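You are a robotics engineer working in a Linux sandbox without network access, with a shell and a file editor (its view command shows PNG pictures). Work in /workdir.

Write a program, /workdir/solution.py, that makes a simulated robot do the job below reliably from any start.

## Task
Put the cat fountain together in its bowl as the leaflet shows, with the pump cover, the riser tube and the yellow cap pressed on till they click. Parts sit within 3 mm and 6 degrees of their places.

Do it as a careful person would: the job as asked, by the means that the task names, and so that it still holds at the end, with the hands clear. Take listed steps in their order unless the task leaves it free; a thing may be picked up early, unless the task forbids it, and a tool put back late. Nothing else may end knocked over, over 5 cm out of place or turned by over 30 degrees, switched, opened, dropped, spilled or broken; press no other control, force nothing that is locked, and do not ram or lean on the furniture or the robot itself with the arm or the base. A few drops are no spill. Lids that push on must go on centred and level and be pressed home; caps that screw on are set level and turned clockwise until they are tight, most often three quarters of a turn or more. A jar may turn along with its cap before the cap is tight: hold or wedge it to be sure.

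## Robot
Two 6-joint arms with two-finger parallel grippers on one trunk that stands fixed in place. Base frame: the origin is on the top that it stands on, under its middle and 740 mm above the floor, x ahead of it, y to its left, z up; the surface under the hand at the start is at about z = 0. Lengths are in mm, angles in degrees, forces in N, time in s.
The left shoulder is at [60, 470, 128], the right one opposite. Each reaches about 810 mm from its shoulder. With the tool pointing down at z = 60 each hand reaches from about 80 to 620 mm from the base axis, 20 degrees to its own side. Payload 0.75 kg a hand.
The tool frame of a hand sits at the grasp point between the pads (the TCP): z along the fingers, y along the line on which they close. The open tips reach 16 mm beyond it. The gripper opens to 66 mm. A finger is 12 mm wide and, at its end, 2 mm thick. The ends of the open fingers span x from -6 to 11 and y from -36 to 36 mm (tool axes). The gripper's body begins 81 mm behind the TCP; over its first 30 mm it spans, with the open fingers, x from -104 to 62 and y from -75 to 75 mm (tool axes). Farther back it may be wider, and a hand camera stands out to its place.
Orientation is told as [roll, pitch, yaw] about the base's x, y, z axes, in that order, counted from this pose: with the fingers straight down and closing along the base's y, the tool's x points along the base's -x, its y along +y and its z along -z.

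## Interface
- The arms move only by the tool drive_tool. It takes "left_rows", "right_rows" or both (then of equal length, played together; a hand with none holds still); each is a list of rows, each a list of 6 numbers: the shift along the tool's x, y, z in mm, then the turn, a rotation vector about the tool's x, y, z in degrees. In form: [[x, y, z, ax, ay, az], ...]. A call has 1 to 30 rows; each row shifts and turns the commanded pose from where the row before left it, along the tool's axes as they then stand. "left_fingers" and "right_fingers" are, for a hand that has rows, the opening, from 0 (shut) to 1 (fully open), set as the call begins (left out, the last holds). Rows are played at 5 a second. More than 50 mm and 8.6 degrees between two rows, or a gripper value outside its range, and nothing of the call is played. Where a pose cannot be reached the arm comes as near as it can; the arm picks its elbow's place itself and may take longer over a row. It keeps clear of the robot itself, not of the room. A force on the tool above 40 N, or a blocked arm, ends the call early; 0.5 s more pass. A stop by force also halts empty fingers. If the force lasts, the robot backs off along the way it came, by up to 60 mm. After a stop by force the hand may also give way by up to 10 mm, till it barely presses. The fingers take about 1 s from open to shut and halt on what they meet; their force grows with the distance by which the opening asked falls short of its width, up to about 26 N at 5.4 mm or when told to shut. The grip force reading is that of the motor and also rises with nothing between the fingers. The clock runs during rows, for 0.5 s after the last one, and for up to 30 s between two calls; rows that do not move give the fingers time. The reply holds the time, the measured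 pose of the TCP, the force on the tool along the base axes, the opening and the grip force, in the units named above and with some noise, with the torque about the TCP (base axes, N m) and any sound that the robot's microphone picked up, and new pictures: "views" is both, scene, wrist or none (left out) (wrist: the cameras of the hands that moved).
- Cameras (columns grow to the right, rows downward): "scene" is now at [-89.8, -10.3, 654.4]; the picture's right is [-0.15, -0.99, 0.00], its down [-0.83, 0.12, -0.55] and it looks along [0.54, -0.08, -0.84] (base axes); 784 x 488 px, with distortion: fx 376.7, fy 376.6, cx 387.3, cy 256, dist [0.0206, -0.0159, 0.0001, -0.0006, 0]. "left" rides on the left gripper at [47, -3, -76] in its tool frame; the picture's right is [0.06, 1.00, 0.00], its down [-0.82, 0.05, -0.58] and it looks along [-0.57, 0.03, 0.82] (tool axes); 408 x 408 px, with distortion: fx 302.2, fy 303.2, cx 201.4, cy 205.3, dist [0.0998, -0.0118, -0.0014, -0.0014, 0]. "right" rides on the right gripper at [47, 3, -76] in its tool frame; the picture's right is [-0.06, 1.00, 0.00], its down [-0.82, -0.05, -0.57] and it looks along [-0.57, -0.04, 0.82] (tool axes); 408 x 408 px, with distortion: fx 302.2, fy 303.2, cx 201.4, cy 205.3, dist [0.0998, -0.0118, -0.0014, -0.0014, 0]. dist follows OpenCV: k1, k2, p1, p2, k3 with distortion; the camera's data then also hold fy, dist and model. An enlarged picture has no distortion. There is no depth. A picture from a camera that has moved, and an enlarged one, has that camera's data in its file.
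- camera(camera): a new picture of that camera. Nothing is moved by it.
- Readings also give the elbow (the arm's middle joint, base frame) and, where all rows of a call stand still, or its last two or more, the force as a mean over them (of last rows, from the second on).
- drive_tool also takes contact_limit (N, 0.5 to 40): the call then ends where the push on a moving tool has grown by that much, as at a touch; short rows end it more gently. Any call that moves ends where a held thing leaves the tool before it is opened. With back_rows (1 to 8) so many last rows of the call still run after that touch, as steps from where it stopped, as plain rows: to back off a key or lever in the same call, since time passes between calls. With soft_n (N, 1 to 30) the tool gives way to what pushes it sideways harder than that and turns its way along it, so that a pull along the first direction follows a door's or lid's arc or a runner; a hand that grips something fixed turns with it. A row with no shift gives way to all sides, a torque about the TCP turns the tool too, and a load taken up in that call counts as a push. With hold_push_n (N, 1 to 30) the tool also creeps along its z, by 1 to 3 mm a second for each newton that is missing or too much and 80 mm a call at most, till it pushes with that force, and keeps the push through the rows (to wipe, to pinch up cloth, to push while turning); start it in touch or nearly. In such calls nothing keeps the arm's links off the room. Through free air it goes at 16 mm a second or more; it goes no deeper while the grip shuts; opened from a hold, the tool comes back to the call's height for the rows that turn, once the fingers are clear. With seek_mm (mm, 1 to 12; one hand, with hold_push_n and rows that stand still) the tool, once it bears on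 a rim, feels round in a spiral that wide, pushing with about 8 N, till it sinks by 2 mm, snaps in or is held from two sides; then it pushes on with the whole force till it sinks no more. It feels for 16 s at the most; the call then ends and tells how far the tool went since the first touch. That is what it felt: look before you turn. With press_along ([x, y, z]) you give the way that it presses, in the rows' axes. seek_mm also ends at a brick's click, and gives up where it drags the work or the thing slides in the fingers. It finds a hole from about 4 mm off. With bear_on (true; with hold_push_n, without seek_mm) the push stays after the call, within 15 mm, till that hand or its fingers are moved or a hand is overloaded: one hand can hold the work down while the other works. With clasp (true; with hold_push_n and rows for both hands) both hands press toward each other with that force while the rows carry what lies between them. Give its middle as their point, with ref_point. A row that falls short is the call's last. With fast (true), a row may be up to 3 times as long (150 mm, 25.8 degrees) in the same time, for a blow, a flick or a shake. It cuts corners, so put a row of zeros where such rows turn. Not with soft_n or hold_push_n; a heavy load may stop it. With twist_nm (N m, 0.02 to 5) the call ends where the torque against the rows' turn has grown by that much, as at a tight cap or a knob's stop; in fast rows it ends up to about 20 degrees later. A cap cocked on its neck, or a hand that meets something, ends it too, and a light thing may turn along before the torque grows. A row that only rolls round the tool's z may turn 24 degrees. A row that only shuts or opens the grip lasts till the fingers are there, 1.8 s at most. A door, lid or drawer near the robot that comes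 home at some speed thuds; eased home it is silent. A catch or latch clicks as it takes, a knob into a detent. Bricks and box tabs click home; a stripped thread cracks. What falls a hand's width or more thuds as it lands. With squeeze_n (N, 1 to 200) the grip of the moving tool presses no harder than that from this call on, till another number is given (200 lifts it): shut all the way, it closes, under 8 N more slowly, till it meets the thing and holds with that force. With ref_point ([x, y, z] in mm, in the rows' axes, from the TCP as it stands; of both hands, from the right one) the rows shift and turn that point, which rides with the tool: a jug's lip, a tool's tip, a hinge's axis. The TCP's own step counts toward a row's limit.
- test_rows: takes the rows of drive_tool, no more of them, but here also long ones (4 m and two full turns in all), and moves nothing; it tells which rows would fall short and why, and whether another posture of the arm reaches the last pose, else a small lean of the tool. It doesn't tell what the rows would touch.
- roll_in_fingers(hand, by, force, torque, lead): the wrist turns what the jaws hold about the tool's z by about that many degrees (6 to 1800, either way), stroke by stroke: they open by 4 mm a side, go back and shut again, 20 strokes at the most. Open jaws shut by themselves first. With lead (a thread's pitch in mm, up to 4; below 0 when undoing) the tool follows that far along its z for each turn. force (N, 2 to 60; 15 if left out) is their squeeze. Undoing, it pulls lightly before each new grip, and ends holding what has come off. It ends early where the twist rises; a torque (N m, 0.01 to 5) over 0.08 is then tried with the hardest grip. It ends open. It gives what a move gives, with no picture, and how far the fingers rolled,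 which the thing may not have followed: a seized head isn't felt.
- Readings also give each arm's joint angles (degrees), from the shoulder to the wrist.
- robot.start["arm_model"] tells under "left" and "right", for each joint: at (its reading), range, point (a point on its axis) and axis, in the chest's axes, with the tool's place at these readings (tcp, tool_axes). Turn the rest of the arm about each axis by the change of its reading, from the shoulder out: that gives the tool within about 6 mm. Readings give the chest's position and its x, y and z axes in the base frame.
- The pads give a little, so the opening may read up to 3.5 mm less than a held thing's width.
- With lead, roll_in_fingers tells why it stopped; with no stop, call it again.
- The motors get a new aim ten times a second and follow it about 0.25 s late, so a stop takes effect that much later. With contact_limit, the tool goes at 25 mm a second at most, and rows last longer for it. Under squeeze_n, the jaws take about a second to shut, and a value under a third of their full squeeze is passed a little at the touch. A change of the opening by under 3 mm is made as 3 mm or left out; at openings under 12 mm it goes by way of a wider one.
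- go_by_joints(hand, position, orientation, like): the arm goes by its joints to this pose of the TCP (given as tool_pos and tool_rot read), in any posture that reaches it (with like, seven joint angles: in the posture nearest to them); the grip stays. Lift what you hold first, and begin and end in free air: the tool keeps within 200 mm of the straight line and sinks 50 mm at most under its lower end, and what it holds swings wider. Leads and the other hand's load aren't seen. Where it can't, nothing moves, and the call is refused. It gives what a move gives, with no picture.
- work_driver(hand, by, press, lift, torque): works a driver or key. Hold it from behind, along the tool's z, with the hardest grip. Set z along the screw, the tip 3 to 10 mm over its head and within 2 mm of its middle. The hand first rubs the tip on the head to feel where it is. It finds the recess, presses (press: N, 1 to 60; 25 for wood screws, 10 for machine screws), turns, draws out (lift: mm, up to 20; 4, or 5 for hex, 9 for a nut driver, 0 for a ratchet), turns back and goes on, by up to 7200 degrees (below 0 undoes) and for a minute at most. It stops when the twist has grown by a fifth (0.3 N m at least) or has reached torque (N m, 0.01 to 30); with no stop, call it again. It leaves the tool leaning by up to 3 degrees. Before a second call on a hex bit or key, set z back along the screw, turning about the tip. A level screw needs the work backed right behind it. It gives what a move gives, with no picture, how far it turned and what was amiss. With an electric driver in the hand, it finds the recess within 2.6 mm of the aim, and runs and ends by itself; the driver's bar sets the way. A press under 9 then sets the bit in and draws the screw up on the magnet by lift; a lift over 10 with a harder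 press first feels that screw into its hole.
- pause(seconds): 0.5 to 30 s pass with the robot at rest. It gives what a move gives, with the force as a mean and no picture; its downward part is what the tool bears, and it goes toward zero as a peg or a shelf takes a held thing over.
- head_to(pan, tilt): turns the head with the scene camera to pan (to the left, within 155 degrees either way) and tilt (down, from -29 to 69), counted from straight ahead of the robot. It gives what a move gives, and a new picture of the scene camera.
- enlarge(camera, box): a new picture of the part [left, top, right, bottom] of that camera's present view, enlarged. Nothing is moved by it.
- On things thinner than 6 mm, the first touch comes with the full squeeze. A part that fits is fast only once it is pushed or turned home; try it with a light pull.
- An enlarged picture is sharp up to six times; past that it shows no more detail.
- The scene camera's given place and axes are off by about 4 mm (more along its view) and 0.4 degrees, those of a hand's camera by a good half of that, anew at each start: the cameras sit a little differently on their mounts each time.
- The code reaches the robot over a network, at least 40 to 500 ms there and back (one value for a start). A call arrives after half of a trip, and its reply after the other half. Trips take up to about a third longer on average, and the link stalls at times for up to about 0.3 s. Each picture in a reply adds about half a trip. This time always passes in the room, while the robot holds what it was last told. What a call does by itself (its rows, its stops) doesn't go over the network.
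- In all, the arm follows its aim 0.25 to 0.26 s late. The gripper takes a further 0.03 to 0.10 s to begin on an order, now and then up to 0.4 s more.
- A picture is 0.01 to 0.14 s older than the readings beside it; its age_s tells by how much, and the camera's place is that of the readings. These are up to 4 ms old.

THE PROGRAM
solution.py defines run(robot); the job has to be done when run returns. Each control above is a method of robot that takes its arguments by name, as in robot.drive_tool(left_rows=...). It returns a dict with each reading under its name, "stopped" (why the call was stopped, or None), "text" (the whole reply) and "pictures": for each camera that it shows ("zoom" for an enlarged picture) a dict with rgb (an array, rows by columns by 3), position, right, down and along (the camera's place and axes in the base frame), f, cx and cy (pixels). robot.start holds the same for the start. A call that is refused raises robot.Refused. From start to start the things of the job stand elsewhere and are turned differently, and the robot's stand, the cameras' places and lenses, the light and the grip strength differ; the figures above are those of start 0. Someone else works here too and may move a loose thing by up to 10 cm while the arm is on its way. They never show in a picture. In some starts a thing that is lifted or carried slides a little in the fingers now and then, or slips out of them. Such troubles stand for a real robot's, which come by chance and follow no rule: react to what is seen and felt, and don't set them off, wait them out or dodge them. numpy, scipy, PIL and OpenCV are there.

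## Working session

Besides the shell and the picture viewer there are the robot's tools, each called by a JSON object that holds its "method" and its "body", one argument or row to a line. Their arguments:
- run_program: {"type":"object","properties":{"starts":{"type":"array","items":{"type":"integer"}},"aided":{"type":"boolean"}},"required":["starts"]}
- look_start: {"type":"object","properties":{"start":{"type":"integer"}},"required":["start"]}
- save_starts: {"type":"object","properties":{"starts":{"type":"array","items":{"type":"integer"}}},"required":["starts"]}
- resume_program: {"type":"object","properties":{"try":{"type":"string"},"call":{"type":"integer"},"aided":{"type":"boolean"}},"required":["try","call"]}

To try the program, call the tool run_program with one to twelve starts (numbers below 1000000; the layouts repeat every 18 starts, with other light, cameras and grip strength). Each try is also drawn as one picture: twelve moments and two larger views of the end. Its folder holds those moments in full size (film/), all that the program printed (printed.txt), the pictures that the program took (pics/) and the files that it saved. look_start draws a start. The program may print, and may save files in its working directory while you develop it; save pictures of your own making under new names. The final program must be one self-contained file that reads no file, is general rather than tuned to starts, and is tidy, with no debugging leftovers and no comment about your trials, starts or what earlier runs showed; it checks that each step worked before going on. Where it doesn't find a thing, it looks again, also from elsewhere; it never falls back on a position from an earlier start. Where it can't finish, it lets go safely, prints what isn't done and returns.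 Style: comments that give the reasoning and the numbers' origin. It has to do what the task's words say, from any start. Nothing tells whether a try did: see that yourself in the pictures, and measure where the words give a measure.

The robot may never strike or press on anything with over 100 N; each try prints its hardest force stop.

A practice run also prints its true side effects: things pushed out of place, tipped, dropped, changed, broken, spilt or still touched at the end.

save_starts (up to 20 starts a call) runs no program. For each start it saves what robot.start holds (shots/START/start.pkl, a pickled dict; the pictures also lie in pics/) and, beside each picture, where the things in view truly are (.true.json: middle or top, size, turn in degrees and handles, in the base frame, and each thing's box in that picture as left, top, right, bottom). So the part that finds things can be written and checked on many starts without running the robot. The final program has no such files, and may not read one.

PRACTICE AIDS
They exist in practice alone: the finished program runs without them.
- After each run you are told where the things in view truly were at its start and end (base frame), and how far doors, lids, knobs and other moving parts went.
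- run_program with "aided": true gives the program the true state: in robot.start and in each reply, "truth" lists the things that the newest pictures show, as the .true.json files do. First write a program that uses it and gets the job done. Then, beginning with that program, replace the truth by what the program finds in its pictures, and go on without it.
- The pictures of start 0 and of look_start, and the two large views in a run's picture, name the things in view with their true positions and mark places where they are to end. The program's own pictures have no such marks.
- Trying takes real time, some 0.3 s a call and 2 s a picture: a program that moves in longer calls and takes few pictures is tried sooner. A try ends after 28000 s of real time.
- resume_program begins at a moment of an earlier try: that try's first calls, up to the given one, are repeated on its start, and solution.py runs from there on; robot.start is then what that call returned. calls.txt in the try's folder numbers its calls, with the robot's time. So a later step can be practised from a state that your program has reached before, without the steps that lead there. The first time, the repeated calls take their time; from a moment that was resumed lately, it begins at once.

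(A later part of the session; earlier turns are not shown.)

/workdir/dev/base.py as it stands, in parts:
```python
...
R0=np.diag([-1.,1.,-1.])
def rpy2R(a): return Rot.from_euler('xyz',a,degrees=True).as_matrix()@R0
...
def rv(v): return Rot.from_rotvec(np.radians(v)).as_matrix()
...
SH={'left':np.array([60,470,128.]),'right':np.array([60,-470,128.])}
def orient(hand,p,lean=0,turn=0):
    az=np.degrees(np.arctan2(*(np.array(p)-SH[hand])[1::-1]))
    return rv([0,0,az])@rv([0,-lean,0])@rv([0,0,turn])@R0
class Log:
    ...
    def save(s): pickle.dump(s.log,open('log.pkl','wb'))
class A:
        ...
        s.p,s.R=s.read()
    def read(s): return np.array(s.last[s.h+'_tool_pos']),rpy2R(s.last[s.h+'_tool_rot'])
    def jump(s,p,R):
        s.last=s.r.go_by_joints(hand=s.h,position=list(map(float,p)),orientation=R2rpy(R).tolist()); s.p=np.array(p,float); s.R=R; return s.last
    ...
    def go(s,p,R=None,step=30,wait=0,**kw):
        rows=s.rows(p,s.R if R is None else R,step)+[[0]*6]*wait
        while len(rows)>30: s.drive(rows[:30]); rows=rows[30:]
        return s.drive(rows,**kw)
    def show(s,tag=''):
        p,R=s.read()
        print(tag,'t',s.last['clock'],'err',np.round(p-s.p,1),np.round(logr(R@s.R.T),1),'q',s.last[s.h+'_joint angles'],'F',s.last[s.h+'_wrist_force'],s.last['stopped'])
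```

```bash
cd /workdir; cat > dev/kin0.py <<'EOF'
from base import *
import sys
UP=np.hypot(300,60)
def fk(hand,q):
    # q: 6 readings (without the dummy third)
    s=1 if hand=='right' else -1
    a=np.radians
    Rw=rv([0,0,s*q[0]])
    return
EOF
cd dev; python3 - <<'EOF'
from base import *
for s in (0,5):
  d=pickle.load(open(f'../shots/{s}/start.pkl','rb'))
  for h in ('left','right'):
    m=d['arm_model'][h]
    P=np.array(m['point']);Ax=np.array(m['axis']);q=np.array(m['at']);tcp=np.array(m['tcp']);T=np.array(m['tool_axes']).T
    # bring to zero
    for j in [6,5,4,3,1,0]:
        Rj=rv(-q[j]*Ax[j]/np.linalg.norm(Ax[j]))
        tcp=P[j]+Rj@(tcp-P[j]); T=Rj@T
        for k in range(j+1,7):
            P[k]=P[j]+Rj@(P[k]-P[j]); Ax[k]=Rj@Ax[k]
    print(h); print(P.round(1).tolist()); print(Ax.round(3).tolist()); print(tcp.round(1),T.round(3).tolist())
EOF
```

```text
left
[[60.0, 470.0, -48.0], [60.0, 470.0, 0.0], [60.0, 470.0, 0.0], [119.5, 470.0, 300.0], [119.5, 470.0, 500.1], [119.6, 470.0, 600.1], [119.6, 470.0, 704.8]]
[[0.0, 0.0, -1.0], [0.0, 1.0, 0.0], [0.0, 0.0, 0.0], [0.0, 1.0, 0.0], [-0.0, 0.0, -1.0], [0.0, 1.0, -0.0], [-0.0, 0.0, -1.0]]
[119.6 470.  799.9] [[1.0, 0.001, -0.001], [-0.001, 1.0, -0.0], [0.001, 0.0, 1.0]]
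right
[[60.0, -470.0, -48.0], [60.0, -470.0, -0.0], [60.0, -470.0, -0.0], [119.5, -470.0, 300.0], [119.6, -470.0, 500.0], [119.5, -470.0, 600.0], [119.6, -470.0, 704.8]]
[[0.0, 0.0, 1.0], [0.0, 1.0, 0.0], [0.0, 0.0, 0.0], [0.0, 1.0, 0.0], [0.0, 0.0, 1.0], [0.0, 1.0, -0.0], [0.0, 0.0, 1.0]]
[ 119.5 -469.9  799.8] [[1.0, -0.001, -0.001], [0.001, 1.0, 0.0], [0.001, -0.0, 1.0]]
left
[[60.0, 470.0, -48.0], [60.0, 470.0, 0.0], [60.0, 470.0, 0.0], [119.6, 470.0, 300.0], [119.6, 470.0, 500.0], [119.5, 470.0, 600.0], [119.5, 470.0, 704.8]]
[[0.0, 0.0, -1.0], [-0.0, 1.0, 0.0], [0.0, 0.0, 0.0], [-0.0, 1.0, 0.0], [0.0, 0.0, -1.0], [0.0, 1.0, 0.0], [0.0, 0.0, -1.0]]
[119.4 470.  799.7] [[1.0, 0.001, -0.001], [-0.001, 1.0, -0.0], [0.001, 0.0, 1.0]]
right
[[60.0, -470.0, -48.0], [60.0, -470.0, -0.0], [60.0, -470.0, -0.0], [119.5, -470.0, 300.0], [119.5, -470.0, 500.1], [119.5, -470.0, 600.1], [119.5, -469.9, 704.8]]
[[0.0, 0.0, 1.0], [0.0, 1.0, 0.0], [0.0, 0.0, 0.0], [0.0, 1.0, -0.0], [0.0, -0.0, 1.0], [0.0, 1.0, 0.0], [0.0, 0.0, 1.0]]
[ 119.4 -469.9  799.8] [[1.0, -0.001, -0.001], [0.001, 1.0, 0.0], [0.001, -0.0, 1.0]]
```

```bash
cd /workdir/dev; rm kin0.py; cat >> base.py <<'EOF'
OFF,UPP,FORE,HAND=59.55,300.,300.,199.8
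def Rz(a): return rv([0,0,a])
def Ry(a): return rv([0,a,0])
def fk(hand,q):
    s=1 if hand=='right' else -1
    R=Rz(s*q[0])@Ry(q[1]); p=SH[hand]+R@[OFF,0,UPP]
    R=R@Ry(q[2]); p=p+R@[0,0,FORE]
    R=R@Rz(s*q[3])@Ry(q[4])@Rz(s*q[5])
    return p+R@[0,0,HAND],R
def ik(hand,p,R):
    s=1 if hand=='right' else -1
    w=np.array(p)-HAND*R[:,2]-SH[hand]
    a=np.degrees(np.arctan2(w[1],w[0])); r=np.hypot(w[0],w[1]); d=np.linalg.norm(w)
    U=np.hypot(OFF,UPP); b=np.degrees(np.arctan2(OFF,UPP))
    c=(d*d-U*U-FORE*FORE)/(2*U*FORE)
    if abs(c)>1: return None
    e=np.arccos(c)
    q2=np.degrees(np.arctan2(r,w[2])-np.arctan2(FORE*np.sin(e),U+FORE*np.cos(e)))-b
    q3=np.degrees(e)+b
    M=(Rz(a)@Ry(q2+q3)).T@R
    z1,y,z2=Rot.from_matrix(M).as_euler('ZYZ',degrees=True)
    return np.array([s*a,q2,q3,s*z1,y,s*z2])
def q6(r,hand): return np.delete(np.array(r[hand+'_joint angles']),2)
def replay_cmd(log):
    cmd={h:(np.array(log[0][2][h+'_tool_pos']),rpy2R(log[0][2][h+'_tool_rot'])) for h in SH}; out=[]
    for name,kw,r in log:
        if 'refused' not in r:
            if name=='go_by_joints': cmd[kw['hand']]=(np.array(kw['position']),rpy2R(kw['orientation']))
            if name=='drive_tool':
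                for h in SH:
                    p,R=cmd[h]
                    for row in kw.get(h+'_rows',[]): p=p+R@row[:3]; R=R@rv(row[3:])
                    cmd[h]=(p,R)
        out.append(dict(cmd))
    return out
EOF
python3 - <<'EOF'
from base import *
np.set_printoptions(suppress=True,precision=2,linewidth=200)
log=pickle.load(open('../runs/004_start0/log.pkl','rb')); C=replay_cmd(log)
for i,((n,kw,r),c) in enumerate(zip(log,C)):
    if i<2 or i>68: continue
    h='right'; p=np.array(r[h+'_tool_pos']);R=rpy2R(r[h+'_tool_rot'])
    qm=ik(h,p,R); qc=ik(h,*c[h]); 
    Rc=c[h][1]
    print(i,(Rc.T@(c[h][0]-[368,-74,130])).round(0),(Rc.T@(p-[368,-74,130])).round(1),'dq',qm-qc,'qm',qm[:3],'F',(Rc.T@r[h+'_wrist_force']).round(1))
print(qm,q6(r,h))
EOF
```

```text
2 [0. 0. 0.] [ 5.1 -2.3  9.4] dq [-0.27  0.43  1.1   0.01  0.17  0.45] qm [51.86 30.76 65.95] F [4.3 0.2 1.2]
3 [0. 0. 0.] [ 4.1 -2.3  9.2] dq [-0.27  0.57  0.82  0.01  0.21  0.36] qm [51.86 30.9  65.66] F [ 4.9 -0.   1.1]
4 [0. 0. 0.] [ 3.8 -2.2  9.1] dq [-0.26  0.54  0.85  0.01  0.11  0.36] qm [51.86 30.87 65.7 ] F [ 4.3  0.7 -0.4]
5 [0. 0. 0.] [ 3.6 -2.   9.1] dq [-0.24  0.59  0.76  0.01  0.14  0.38] qm [51.89 30.92 65.61] F [3.1 0.2 0.4]
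6 [-1.  0.  0.] [ 3.2 -2.   9.5] dq [-0.23  0.45  1.07  0.01 -0.03  0.29] qm [51.89 31.02 65.53] F [4.7 0.2 0.1]
7 [-2. -0.  0.] [ 1.7 -2.   9.4] dq [-0.23  0.56  0.87  0.01  0.07  0.29] qm [51.89 31.36 64.93] F [ 5.2 -0.5  1.3]
8 [-3.  0.  0.] [ 0.4 -2.1  9.7] dq [-0.24  0.65  0.78  0.01  0.07  0.28] qm [51.88 31.68 64.45] F [ 5.1 -0.3  1.2]
9 [-4. -0.  0.] [ 0.2 -2.   9.4] dq [-0.23  0.44  1.07  0.01 -0.01  0.3 ] qm [51.9  31.71 64.34] F [ 4.4 -0.4  0.6]
10 [-6.  0.  0.] [-1.5 -2.   9.8] dq [-0.23  0.39  1.23  0.01 -0.12  0.3 ] qm [51.9  32.13 63.69] F [ 4.4 -0.2  1.1]
11 [-8. -0.  0.] [-3.9 -2.1  9.7] dq [-0.24  0.46  1.09  0.01 -0.05  0.29] qm [51.89 32.69 62.73] F [4.9 0.5 0.8]
12 [-10.  -0.   0.] [-5.8 -1.9 10. ] dq [-0.22  0.44  1.17  0.01 -0.11  0.3 ] qm [51.9  33.16 61.98] F [ 5.2 -0.3  0.4]
13 [-9.  0.  0.] [-5.9 -1.9  9.9] dq [-0.22  0.7   0.71  0.01  0.09  0.31] qm [51.91 33.17 61.93] F [3.3 0.8 0.2]
14 [-8. -0.  0.] [-6.1 -1.8  9.9] dq [-0.21  0.91  0.35  0.01  0.14  0.31] qm [51.92 33.14 61.98] F [0.  0.2 0.6]
15 [-7. -0.  0.] [-6.4 -1.7 10.4] dq [-0.2   1.24 -0.11  0.01  0.27  0.33] qm [51.93 33.22 61.94] F [-2.4  0.1 -0.5]
16 [-6.  0.  0.] [-5.7 -1.4 12.1] dq [-0.16  1.51 -0.24  0.01  0.33  0.36] qm [51.96 33.25 62.22] F [-3.8  0.  -1.5]
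17 [-4. -0.  0.] [-2.5 -1.9 18.7] dq [-0.22  1.89  0.39  0.01 -0.09  0.21] qm [51.91 33.16 63.66] F [-5.7 -0.3 -0.1]
18 [-2. -0.  0.] [-1.4 -1.6 17.8] dq [-0.19  2.    0.05  0.01  0.05  0.24] qm [51.94 32.79 64.11] F [-5.1 -0.2 -0.3]
19 [0. 0. 0.] [ 0.8 -1.8 18. ] dq [-0.2   1.97  0.15  0.01 -0.02  0.22] qm [51.92 32.3  64.99] F [-5.  -0.1 -0.4]
20 [2. 0. 0.] [ 2.5 -1.4 18.5] dq [-0.17  2.14 -0.03  0.01  0.09  0.26] qm [51.96 32.01 65.58] F [-4.9  0.2 -0.5]
21 [4. 0. 0.] [ 5.2 -1.4 17.1] dq [-0.16  1.86  0.18  0.01  0.05  0.26] qm [51.97 31.28 66.56] F [-4.9 -1.  -0.5]
22 [8. 0. 0.] [ 8.4 -1.4 17.5] dq [-0.16  2.04 -0.01  0.01  0.07  0.26] qm [51.96 30.56 67.86] F [-4.1 -0.4 -0.5]
23 [ 6. -0.  0.] [ 8.9 -1.3 17.3] dq [-0.16  1.57  0.73  0.01 -0.1   0.27] qm [51.97 30.53 67.86] F [-1.3 -0.1  0.3]
24 [4. 0. 0.] [ 7.5 -1.3 14.7] dq [-0.15  1.18  0.87  0.01 -0.05  0.27] qm [51.97 30.6  67.25] F [2.4 0.8 1.4]
25 [2. 0. 0.] [ 6.1 -1.3 11.2] dq [-0.15  0.63  1.11  0.   -0.14  0.17] qm [51.97 30.5  66.73] F [ 3.5 -0.6  1. ]
26 [0. 0. 0.] [ 3.7 -1.3  9.1] dq [-0.15  0.5   0.92  0.   -0.02  0.17] qm [51.97 30.83 65.76] F [ 4.4 -0.   1.2]
27 [0. 1. 0.] [ 3.2 -1.2  9.3] dq [-0.26  0.6   0.78  0.    0.02  0.07] qm [51.98 30.94 65.62] F [ 3.9  0.6 -0.6]
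28 [-0.  2.  0.] [ 3.3 -0.7  9.4] dq [-0.31  0.59  0.82  0.   -0.01 -0.08] qm [52.05 30.92 65.66] F [ 3.6 -0.3  0. ]
29 [-0.  3.  0.] [3.3 0.7 9.3] dq [-0.26  0.5   0.96  0.   -0.16 -0.14] qm [52.2  30.83 65.8 ] F [3.3 0.1 0.8]
30 [0. 4. 0.] [3.1 1.5 9.1] dq [-0.28  0.55  0.84  0.   -0.08 -0.26] qm [52.3  30.88 65.67] F [3.4 0.4 0.3]
31 [0. 6. 0.] [3.2 3.5 9.3] dq [-0.25  0.52  0.91 -0.09 -0.14 -0.22] qm [52.56 30.86 65.74] F [ 1.9  0.2 -0.4]
32 [-0.  8.  0.] [2.9 5.1 9.4] dq [-0.29  0.6   0.8  -0.09 -0.1  -0.26] qm [52.75 30.95 65.62] F [2.5 0.2 0.8]
33 [-0. 10.  0.] [2.7 6.8 9.4] dq [-0.33  0.63  0.75 -0.08 -0.08 -0.3 ] qm [52.93 30.98 65.56] F [ 2.2  0.3 -0.8]
34 [0. 9. 0.] [2.9 6.8 9.4] dq [-0.22  0.68  0.67 -0.08  0.05 -0.19] qm [52.93 31.03 65.48] F [ 4.1 -0.3  1.3]
35 [-0.  8.  0.] [2.6 6.9 9.4] dq [-0.09  0.67  0.68 -0.08 -0.05 -0.06] qm [52.95 31.02 65.5 ] F [ 0.8 -0.3  0.4]
36 [-0.  7.  0.] [2.6 6.9 9.4] dq [ 0.02  0.68  0.67 -0.08 -0.05  0.05] qm [52.95 31.02 65.5 ] F [ 0.6  0.4 -0.3]
37 [0. 6. 0.] [2.4 6.9 9.4] dq [ 0.13  0.71  0.61 -0.08 -0.02  0.17] qm [52.94 31.05 65.44] F [ 1.5 -0.3  0. ]
38 [0. 4. 0.] [2.4 6.7 9.5] dq [ 0.35  0.72  0.63 -0.08 -0.04  0.28] qm [52.93 31.05 65.46] F [ 0.6  0.1 -0.4]
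39 [-0.  2.  0.] [2.8 5.3 9.5] dq [ 0.42  0.64  0.75 -0.09 -0.09  0.35] qm [52.77 30.98 65.59] F [2.5 0.7 0.2]
40 [0. 0. 0.] [2.9 2.9 9.3] dq [ 0.37  0.68  0.66 -0.09  0.07  0.31] qm [52.5  31.01 65.5 ] F [ 3.6 -0.1  0.5]
41 [ 0. -2.  0.] [2.7 1.2 9.3] dq [ 0.4   0.64  0.71 -0.1  -0.06  0.34] qm [52.3  30.98 65.56] F [ 3.4  0.6 -0.3]
42 [-0. -4.  0.] [ 2.7 -1.3  9.4] dq [ 0.31  0.65  0.72 -0.01 -0.07  0.23] qm [51.98 30.99 65.55] F [0.9 0.5 0.4]
43 [ 0. -8.  0.] [ 2.6 -5.2  9.6] dq [ 0.32  0.65  0.75 -0.02 -0.11  0.25] qm [51.53 31.   65.57] F [ 3.6  0.9 -0.6]
44 [-0. -6.  0.] [ 2.5 -5.2  9.6] dq [ 0.09  0.69  0.69 -0.02 -0.08  0.02] qm [51.53 31.03 65.52] F [ 1.3 -0.3  0.7]
45 [-0. -4.  0.] [ 2.6 -5.3  9.7] dq [-0.15  0.68  0.72 -0.02 -0.11 -0.22] qm [51.52 31.02 65.56] F [1.2 0.3 0.5]
46 [ 0. -2.  0.] [ 2.6 -5.2  9.7] dq [-0.37  0.67  0.74 -0.01 -0.11 -0.34] qm [51.53 31.   65.58] F [ 1.9 -0.8 -0.5]
47 [0. 0. 0.] [ 2.4 -2.4  9.6] dq [-0.23  0.71  0.65 -0.11 -0.07 -0.2 ] qm [51.89 31.04 65.5 ] F [ 2.1 -0.5 -0.2]
48 [ 0.  0. -1.] [ 2.9 -2.4  9.5] dq [-0.23  0.71  0.82 -0.11 -0.14 -0.19] qm [51.9  31.02 65.51] F [ 2.6 -1.4  0.3]
49 [ 0.  0. -2.] [ 3.5 -2.2  9.3] dq [-0.21  0.75  0.93 -0.11 -0.07 -0.18] qm [51.91 31.04 65.46] F [ 3.9 -0.1  0.8]
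50 [ 0.  0. -3.] [ 3.5 -2.   8.5] dq [-0.19  0.81  0.85 -0.11  0.03 -0.15] qm [51.94 31.09 65.22] F [ 4.4 -0.7  1.1]
51 [ 0.  0. -4.] [ 3.4 -1.9  8.3] dq [-0.18  0.85  0.95 -0.1  -0.1  -0.15] qm [51.95 31.1  65.16] F [ 4.3 -1.5  2. ]
52 [ 0.  0. -6.] [ 3.5 -1.8  6.5] dq [-0.17  0.82  1.03 -0.1  -0.15 -0.14] qm [51.96 31.04 64.91] F [2.3 0.1 1.6]
53 [ 0.  0. -8.] [ 4.1 -1.8  6.3] dq [-0.16  0.88  1.28 -0.1  -0.26 -0.13] qm [51.96 31.07 64.83] F [2.1 0.7 1.6]
54 [  0.   0. -10.] [ 3.2 -1.9  3. ] dq [-0.17  0.95  0.91 -0.1  -0.06 -0.14] qm [51.95 31.11 64.13] F [2.5 0.1 0.5]
55 [ 0.  0. -9.] [ 2.9 -1.9  2.9] dq [-0.17  0.94  0.72 -0.1   0.04 -0.14] qm [51.95 31.11 64.11] F [ 0.8 -0.3  1.1]
56 [ 0.  0. -8.] [ 2.7 -1.9  3. ] dq [-0.18  0.89  0.63 -0.1   0.08 -0.15] qm [51.94 31.08 64.18] F [0.8 0.4 0.1]
57 [ 0.  0. -7.] [ 1.9 -2.   2.8] dq [-0.18  0.81  0.53 -0.1  -0.04 -0.15] qm [51.94 31.01 64.25] F [-1.9 -0.8 -0.7]
58 [ 0.  0. -6.] [ 1.8 -1.9  2.9] dq [-0.18  0.81  0.35 -0.1   0.14 -0.15] qm [51.95 31.03 64.24] F [-0.   0.9 -0.7]
59 [ 0.  0. -4.] [ 0.8 -1.5  4.1] dq [-0.13  0.78  0.24 -0.1  -0.02 -0.1 ] qm [51.99 31.04 64.45] F [-1.6  0.2  0.2]
60 [ 0.  0. -2.] [ 0.8 -1.5  5.3] dq [-0.13  0.79  0.07 -0.1   0.14 -0.09] qm [52.   31.08 64.6 ] F [-2.1  0.9  0.1]
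61 [0. 0. 0.] [ 1.  -1.4  8.2] dq [-0.12  0.76  0.3  -0.1  -0.06 -0.19] qm [52.   31.09 65.15] F [-0.9  0.5 -1.8]
62 [0. 0. 2.] [ 0.7 -1.3  8.7] dq [-0.11  0.71  0.09 -0.1   0.1  -0.18] qm [52.01 31.09 65.24] F [-1.8 -0.1 -1. ]
63 [0. 0. 4.] [ 0.7 -1.4 10.3] dq [-0.12  0.72 -0.01 -0.1   0.18 -0.19] qm [52.   31.15 65.46] F [-1.3  0.1 -1.3]
64 [0. 0. 8.] [ 0.6 -1.5 13.7] dq [-0.13  0.57  0.13 -0.1  -0.01 -0.19] qm [52.   31.09 66.19] F [-1.1 -0.8 -1.8]
65 [0. 0. 6.] [ 1.9 -1.6 14.4] dq [-0.14  0.67  0.5  -0.1  -0.06 -0.21] qm [51.98 31.14 66.26] F [ 2.1 -0.5  0.7]
66 [0. 0. 4.] [ 3.  -1.5 14.3] dq [-0.13  0.7   0.82 -0.11 -0.11 -0.19] qm [52.   31.12 66.28] F [ 3.8 -0.4  0.8]
67 [0. 0. 2.] [ 3.4 -1.3 13.4] dq [-0.11  0.78  0.88 -0.11 -0.07 -0.17] qm [52.02 31.16 66.04] F [ 3.  -0.6  0.4]
68 [0. 0. 0.] [ 3.9 -1.4 13. ] dq [-0.12  0.8   1.17 -0.11 -0.27 -0.18] qm [52.01 31.13 66.02] F [4.1 0.2 0.4]
[52.01 31.13 66.02 -0.11 84.56 -0.18] [52.3 31.  65.5  0.1 85.   0.2]
```

```bash
cd /workdir; cat > dev/e2.py <<'EOF'
def run(robot):
    robot=Log(robot)
    try:
        arms={h:A(robot,h) for h in SH}
        T=robot.start['truth']
        arms['left'].jump([300,450,250],R0)
        for h in ('right','left'):
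            a=arms[h]
            for t in T:
                c=np.array(t['centre']); top=t['foot_top_z'][1]
                if t['name'] in('leaflet','drying holder') or (c[1]<0)!=(h=='right'): continue
                big=t['size'][0]>100
                for lean in (0,30):
                    R=orient(h,c,lean)
                    cam=np.array([-0.57,0,0.82]); 
                    dist=(210 if big else 150)
                    p=c-R@cam*dist-R@[47,0,-76]
                    p[2]=max(p[2],top+35)
                    if lean==30 and np.linalg.norm((p-SH[h])[:2])<300: continue
                    a.go([a.p[0],a.p[1],170])
                    try: a.jump([p[0],p[1],170],R)
                    except robot.Refused as e: print(e); continue
                    r=a.go(p+[0,0,8],R,wait=2,views='wrist')
                    print(robot.n,t['name'],lean); a.show()
                    P=r['pictures'][h]; d=c-P['position']; z=d@P['along']
                    u,v=P['cx']+P['f']*(d@P['right'])/z,P['cy']+P['f']*(d@P['down'])/z
                    s=min(204,(max(t['size'])*0.55+18)*302/z)
                    u=np.clip(u,s,408-s); v=np.clip(v,s,408-s)
                    robot.enlarge(camera=h,box=[int(u-s),int(v-s),int(u+s),int(v+s)])
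            a.go([a.p[0],a.p[1],200])
            a.jump([300,SH[h][1],250],R0)
    finally: robot.save()
EOF
cat dev/base.py dev/e2.py > solution.py
cat > dev/sheet.py <<'EOF'
import sys,glob,os
from PIL import Image,ImageDraw
def sheet(files,out,cols=4,size=None):
    ims=[Image.open(f).convert('RGB') for f in files]
    w,h=size or (max(i.width for i in ims),max(i.height for i in ims))
    W=Image.new('RGB',(w*cols,h*((len(ims)+cols-1)//cols)))
    for n,(f,i) in enumerate(zip(files,ims)):
        s=min(w/i.width,h/i.height); i=i.resize((int(i.width*s),int(i.height*s)),Image.LANCZOS) if s!=1 else i
        ImageDraw.Draw(i).text((3,3),os.path.basename(f)[:-4],fill=(255,0,0))
        W.paste(i,((n%cols)*w,(n//cols)*h))
    W.save(out)
if __name__=='__main__':
    cols=int(sys.argv[2]); size=tuple(map(int,sys.argv[3].split('x'))) if 'x' in sys.argv[3] and '/' not in sys.argv[3] else None
    sheet(sys.argv[4 if size else 3:],sys.argv[1],cols,size)
EOF
```

```text
(no output)
```

{"method": "run_program", "body": {
  "starts": [0],
  "aided": true
}}

```text
start 0: the program ran to its end; ended at 94 s after 73 calls; force stops 0; side effects: none; picture: runs/005_start0/film.png
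truly, at the start (base frame, mm): fountain bowl middle [368.0, -74.0, 36.0], turned -87.0 degrees; fountain pump middle [241.0, -288.0, 11.0], turned -16.0 degrees; impeller middle [191.0, -210.0, 11.0], turned 10.0 degrees; foam sleeve middle [184.0, -106.0, 13.0], turned -62.0 degrees; filter carrier middle [437.0, 135.0, 11.0], turned 111.0 degrees; filter cartridge middle [481.0, -553.0, 10.0], turned 11.0 degrees; filter cartridge middle [372.0, 339.0, 10.0], turned -84.0 degrees; drinking dish middle [426.0, -290.0, 11.0], turned -99.0 degrees; fountain flower middle [261.0, -509.0, 9.0], turned -154.0 degrees; pump cover middle [277.0, -393.0, 12.0], turned 56.0 degrees; riser tube middle [271.0, 227.0, 50.0], turned -82.0 degrees; bubbler cap middle [227.0, 34.0, 8.0], turned 86.0 degrees; drying holder middle [275.0, 202.0, 14.0], turned -82.0 degrees; leaflet middle [672.0, -25.0, 133.0], turned -94.0 degrees
truly, at the end (base frame, mm): fountain bowl middle [368.0, -74.0, 36.0], turned -87.0 degrees; fountain pump middle [241.0, -288.0, 11.0], turned -16.0 degrees; impeller middle [191.0, -210.0, 11.0], turned 10.0 degrees; foam sleeve middle [184.0, -106.0, 13.0], turned -62.0 degrees; filter carrier middle [437.0, 135.0, 11.0], turned 111.0 degrees; filter cartridge middle [481.0, -553.0, 10.0], turned 11.0 degrees; filter cartridge middle [372.0, 339.0, 10.0], turned -84.0 degrees; drinking dish middle [426.0, -290.0, 11.0], turned -99.0 degrees; fountain flower middle [261.0, -509.0, 9.0], turned -154.0 degrees; pump cover middle [277.0, -393.0, 12.0], turned 56.0 degrees; riser tube middle [271.0, 227.0, 50.0], turned -82.0 degrees; bubbler cap middle [227.0, 34.0, 8.0], turned 86.0 degrees; drying holder middle [275.0, 202.0, 14.0], turned -82.0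 degrees
4 fountain bowl 0
 t 6.5 err [ 0.8 -1.4 -2.5] [-0.2  0.2 -0.4] q [51.9, 15.3, 0.0, 87.1, 0.0, 78.0, 0.1] F [0.5, -0.4, 1.7] None
8 fountain bowl 30
 t 10.9 err [-1.8 -0.5 -2. ] [-0.4  0.4  0.2] q [52.2, -5.8, 0.0, 124.8, 0.2, 31.7, -0.3] F [-0.8, 0.5, 1.4] None
12 fountain pump 0
 t 15.9 err [-0.9 -0.1 -1.1] [-0.4  0.2  0.1] q [45.3, -16.8, 0.0, 140.8, -0.1, 56.4, 0.0] F [-0.5, 0.2, 0.8] None
16 impeller 0
 t 21.0 err [ 0.7 -1.3 -1.3] [-0.3  0.  -0.3] q [63.0, -10.2, 0.0, 134.6, -0.1, 56.0, 0.1] F [-0.1, 0.0, 1.0] None
20 foam sleeve 0
 t 26.1 err [ 1.7 -1.1 -1. ] [-0.5  0.3 -0.1] q [70.8, 5.8, 0.0, 114.8, 0.1, 60.1, -0.3] F [0.2, 0.5, 1.9] None
24 foam sleeve 30
 t 31.4 err [-0.7 -1.3 -1.6] [-0.5  0.2 -0.2] q [71.3, -11.6, 0.0, 141.5, -0.6, 20.6, 0.8] F [0.2, 0.8, 2.1] None
28 filter cartridge 0
 t 37.3 err [-0.8  1.6 -1.3] [0.1 0.5 0.4] q [-10.9, 3.6, 0.0, 108.1, 0.0, 68.8, -0.2] F [0.1, -0.2, 1.3] None
32 filter cartridge 30
 t 42.3 err [-0.7  0.4 -1.7] [0.  0.6 0.1] q [-11.0, -12.6, 0.0, 143.6, -0.4, 19.7, 0.3] F [0.2, -0.4, 0.7] None
36 drinking dish 0
 t 47.3 err [-0.4 -1.8 -1.4] [ 0.   0.4 -0.4] q [25.8, -0.2, 0.0, 112.7, 0.2, 68.0, -0.1] F [1.1, 0.6, 0.7] None
40 fountain flower 0
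 t 52.3 err [-0.6  1.5  0.5] [-0.1  0.   0.3] q [-10.4, -28.6, 0.0, 149.8, -0.1, 58.8, 0.3] F [-0.5, -1.0, 0.4] None
44 pump cover 0
 t 57.5 err [-0.  -1.  -0.1] [-0.2  0.2 -0.2] q [19.3, -22.6, 0.0, 145.1, -0.1, 57.9, 0.0] F [0.2, 0.1, 1.7] None
50 filter carrier 0
 t 65.4 err [-0.1  0.6 -3. ] [0.3 0.3 0.3] q [41.6, 17.1, 0.0, 89.5, 0.0, 73.9, 0.2] F [1.4, -1.0, 1.3] None
54 filter carrier 30
 t 70.5 err [-0.9  0.8 -2.6] [0.3 0.4 0.3] q [41.7, 0.4, 0.0, 128.9, -0.5, 21.3, 0.8] F [0.3, -0.6, 1.5] None
58 filter cartridge 0
 t 75.5 err [-1.8  0.2 -1.2] [ 0.1  0.1 -0. ] q [23.0, -13.1, 0.0, 126.8, -0.1, 66.4, 0.2] F [0.6, -0.5, 1.5] None
62 riser tube 0
 t 79.8 err [ 0.4  0.9 -0.4] [0.3 0.1 0.1] q [48.9, -10.7, 0.0, 120.9, -0.1, 70.1, 0.0] F [1.0, -0.2, 1.7] None
66 bubbler cap 0
 t 84.7 err [ 0.8  1.3 -1.5] [0.6 0.3 0. ] q [68.8, 20.0, 0.0, 95.3, 0.1, 65.4, -0.2] F [-0.9, -0.4, 1.2] None
70 bubbler cap 30
 t 90.2 err [ 0.4  2.  -2.1] [0.6 0.1 0.2] q [68.9, 3.9, 0.0, 125.9, -0.3, 20.8, 0.2] F [-0.1, -0.7, 1.2] None
```

```bash
cd /workdir; python3 dev/sheet.py pics/a.png 4 $(ls runs/005_start0/pics/*_zoom.png | head -17);  python3 dev/sheet.py pics/b.png 4 $(ls runs/005_start0/pics/0{04,08,12,16,50,62,66,70}_*.png)
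```

```text
ls: cannot access 'runs/005_start0/pics/004_*.png': No such file or directory
ls: cannot access 'runs/005_start0/pics/008_*.png': No such file or directory
ls: cannot access 'runs/005_start0/pics/012_*.png': No such file or directory
ls: cannot access 'runs/005_start0/pics/016_*.png': No such file or directory
ls: cannot access 'runs/005_start0/pics/070_*.png': No such file or directory
```

View /workdir/pics/a.png

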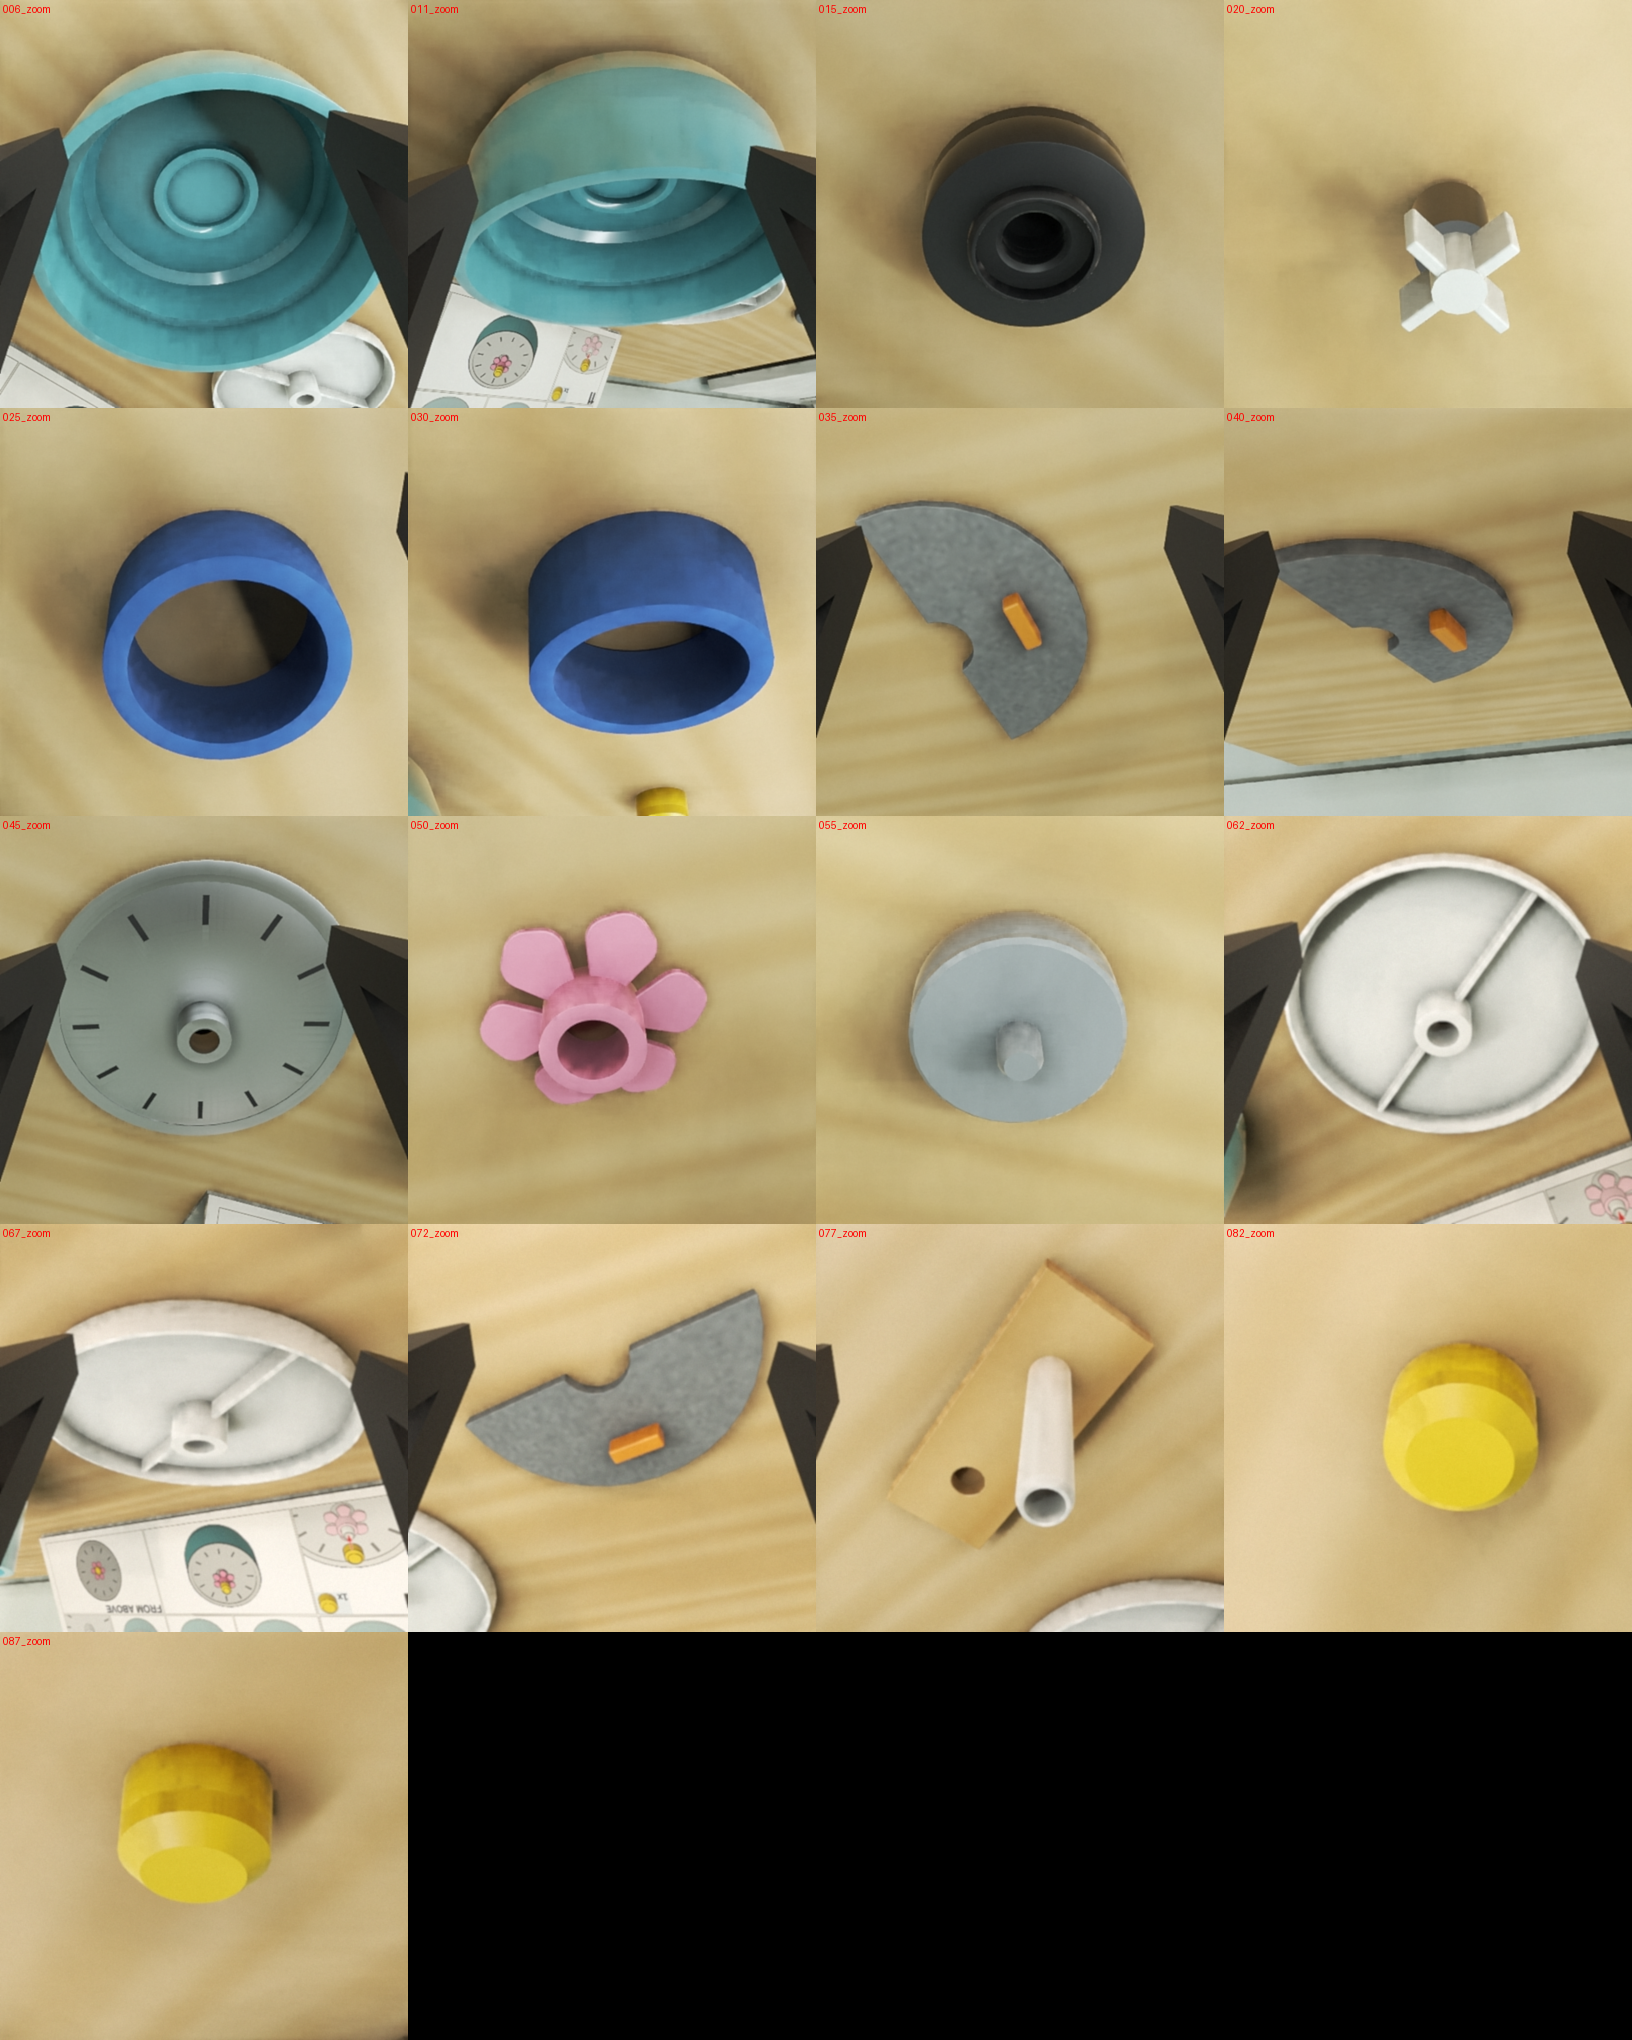

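View /workdir/pics/b.png

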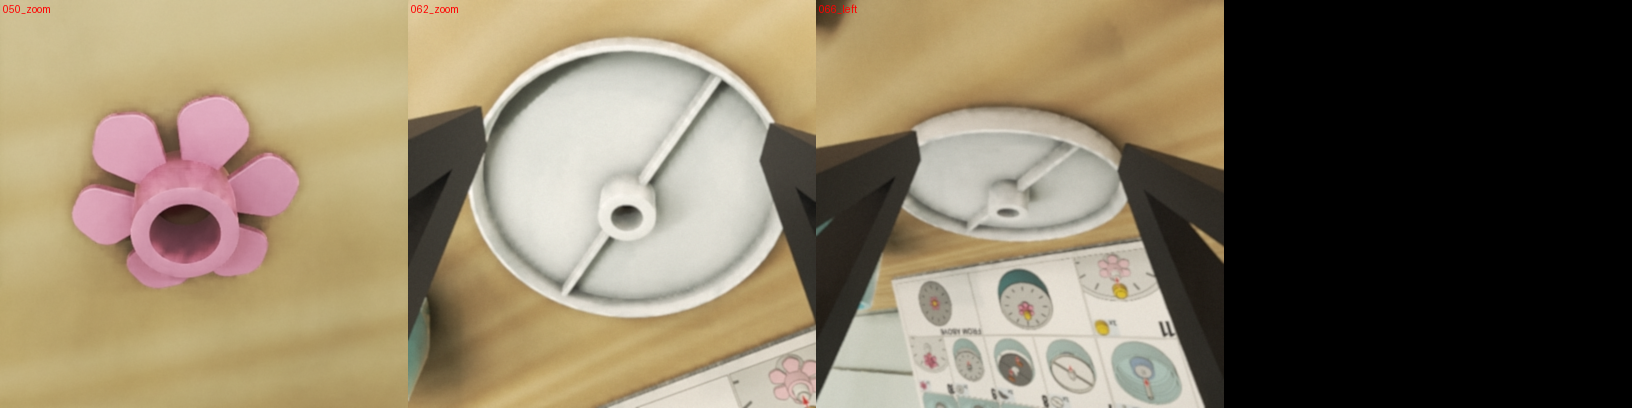

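```bash
cd /workdir; head -24 runs/005_start0/calls.txt | tr '\n' ';'; ls runs/005_start0/pics | head -20 | tr '\n' ' '; cat runs/005_start0/pics/005_right.json; cat runs/005_start0/pics/006_zoom.json; cd dev; python3 - <<'EOF'
from base import *
np.set_printoptions(suppress=True,precision=3,linewidth=200)
log=pickle.load(open('../runs/005_start0/log.pkl','rb'))
for i,(n,kw,r) in enumerate(log[:14]): print(i,n,r.get('clock'),list(r.keys()) if n=='enlarge' else '')
print(log[3][2]['text'][:300])
for i,(n,kw,r) in enumerate(log):
    for h,P in r['pictures'].items():
        if h in SH:
            p=np.array(r[h+'_tool_pos']);R=rpy2R(r[h+'_tool_rot'])
            print(h,R.T@(P['position']-p),R.T@P['right'],R.T@P['along'])
EOF
```

```text
1 2.2 s go_by_joints;2 3.7 s drive_tool;3 5.2 s go_by_joints;4 6.5 s drive_tool;5 6.8 s enlarge;6 7.8 s drive_tool;7 9.4 s go_by_joints;8 10.9 s drive_tool;9 11.2 s enlarge;10 12.4 s drive_tool;11 14.0 s go_by_joints;12 15.9 s drive_tool;13 16.2 s enlarge;14 17.8 s drive_tool;15 19.1 s go_by_joints;16 21.0 s drive_tool;17 21.4 s enlarge;18 23.0 s drive_tool;19 24.2 s go_by_joints;20 26.1 s drive_tool;21 26.4 s enlarge;22 27.9 s drive_tool;23 29.5 s go_by_joints;24 31.4 s drive_tool;000_left.json 000_left.png 000_right.json 000_right.png 000_scene.json 000_scene.png 005_right.json 005_right.png 006_zoom.json 006_zoom.png 009_right.json 009_right.png 011_zoom.json 011_zoom.png 014_right.json 014_right.png 015_zoom.json 015_zoom.png 019_right.json 019_right.png {"position": [292.9, -167.6, 212.8], "right": [-0.7472, 0.6647, -0.0006], "down": [0.5461, 0.6144, 0.5694], "along": [0.3788, 0.4251, -0.8221], "f": 302.2, "cx": 201.4, "cy": 205.3, "fy": 303.2, "dist": [0.0998, -0.0118, -0.0014, -0.0014, 0], "model": "radial", "age_s": 0.043}{"position":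 [292.9, -167.6, 212.8], "right": [-0.7472, 0.6646, -0.0006], "down": [0.5462, 0.6145, 0.5692], "along": [0.3786, 0.425, -0.8222], "f": 396.4, "cx": 193.6, "cy": 207.6, "age_s": 0.023}0 start 0.0 
1 go_by_joints 2.2 
2 drive_tool 3.7 
3 go_by_joints 5.2 
4 drive_tool 6.5 
5 enlarge None ['stopped', 'text', '1.31 times; it has an f, cx and cy of its own', 'truth', 'pictures']
6 drive_tool 7.8 
7 go_by_joints 9.4 
8 drive_tool 10.9 
9 enlarge None ['stopped', 'text', '1.37 times; it has an f, cx and cy of its own', 'truth', 'pictures']
10 drive_tool 12.4 
11 go_by_joints 14.0 
12 drive_tool 15.9 
13 enlarge None ['stopped', 'text', '2.43 times; it has an f, cx and cy of its own', 'truth', 'pictures']
clock: 5.2
left_tool_pos: [301.2, 448.4, 246.2]
left_tool_rot: [0.1, 1.0, -0.2]
left_wrist_force: [1.3, -1.3, 1.0]
left_wrist_torque: [-0.01, 0.07, 0.02]
left_gripper_width: 66.0
left_gripper_force: 0.0
left_joint angles: [5.1, -21.3, 0.0, 108.2, 0.0, 94.3, 4.9]
left_elbow: [6.1, 475.1, 429.1]
right
right [ 47.106   2.815 -74.977] [-0.06   0.998  0.002] [-0.573 -0.036  0.819]
left [ 47.215  -2.863 -75.017] [0.06  0.998 0.002] [-0.574  0.033  0.818]
right [ 47.102   2.995 -74.854] [-0.059  0.998  0.   ] [-0.573 -0.034  0.819]
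right [ 47.233   3.001 -75.162] [-0.06   0.998  0.001] [-0.572 -0.035  0.819]
right [ 46.897   2.799 -75.179] [-0.059  0.998  0.   ] [-0.573 -0.034  0.819]
right [ 46.885   3.004 -75.261] [-0.059  0.998  0.001] [-0.572 -0.034  0.819]
right [ 46.89    2.951 -75.308] [-0.06   0.998  0.001] [-0.573 -0.035  0.819]
right [ 47.301   2.93  -75.018] [-0.06   0.998  0.001] [-0.572 -0.035  0.819]
right [ 47.214   2.827 -75.391] [-0.059  0.998  0.001] [-0.575 -0.034  0.818]
right [ 47.528   2.979 -75.224] [-0.059  0.998  0.002] [-0.574 -0.036  0.818]
right [ 47.074   2.772 -75.164] [-0.059  0.998  0.002] [-0.573 -0.035  0.819]
right [ 47.354   2.726 -75.405] [-0.06   0.998  0.002] [-0.574 -0.036  0.818]
right [ 47.185   3.011 -75.159] [-0.06   0.998  0.001] [-0.573 -0.035  0.819]
left [ 47.3    -3.423 -74.972] [0.06  0.998 0.001] [-0.574  0.034  0.818]
left [ 47.368  -3.298 -75.285] [0.06  0.998 0.001] [-0.574  0.034  0.818]
left [ 47.243  -3.402 -74.924] [0.06  0.998 0.001] [-0.574  0.034  0.818]
left [ 46.802  -3.175 -74.762] [0.061 0.998 0.001] [-0.575  0.034  0.818]
left [ 46.949  -3.133 -74.627] [0.06  0.998 0.   ] [-0.575  0.035  0.817]
left [ 47.378  -3.388 -75.025] [0.061 0.998 0.001] [-0.575  0.034  0.817]
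```

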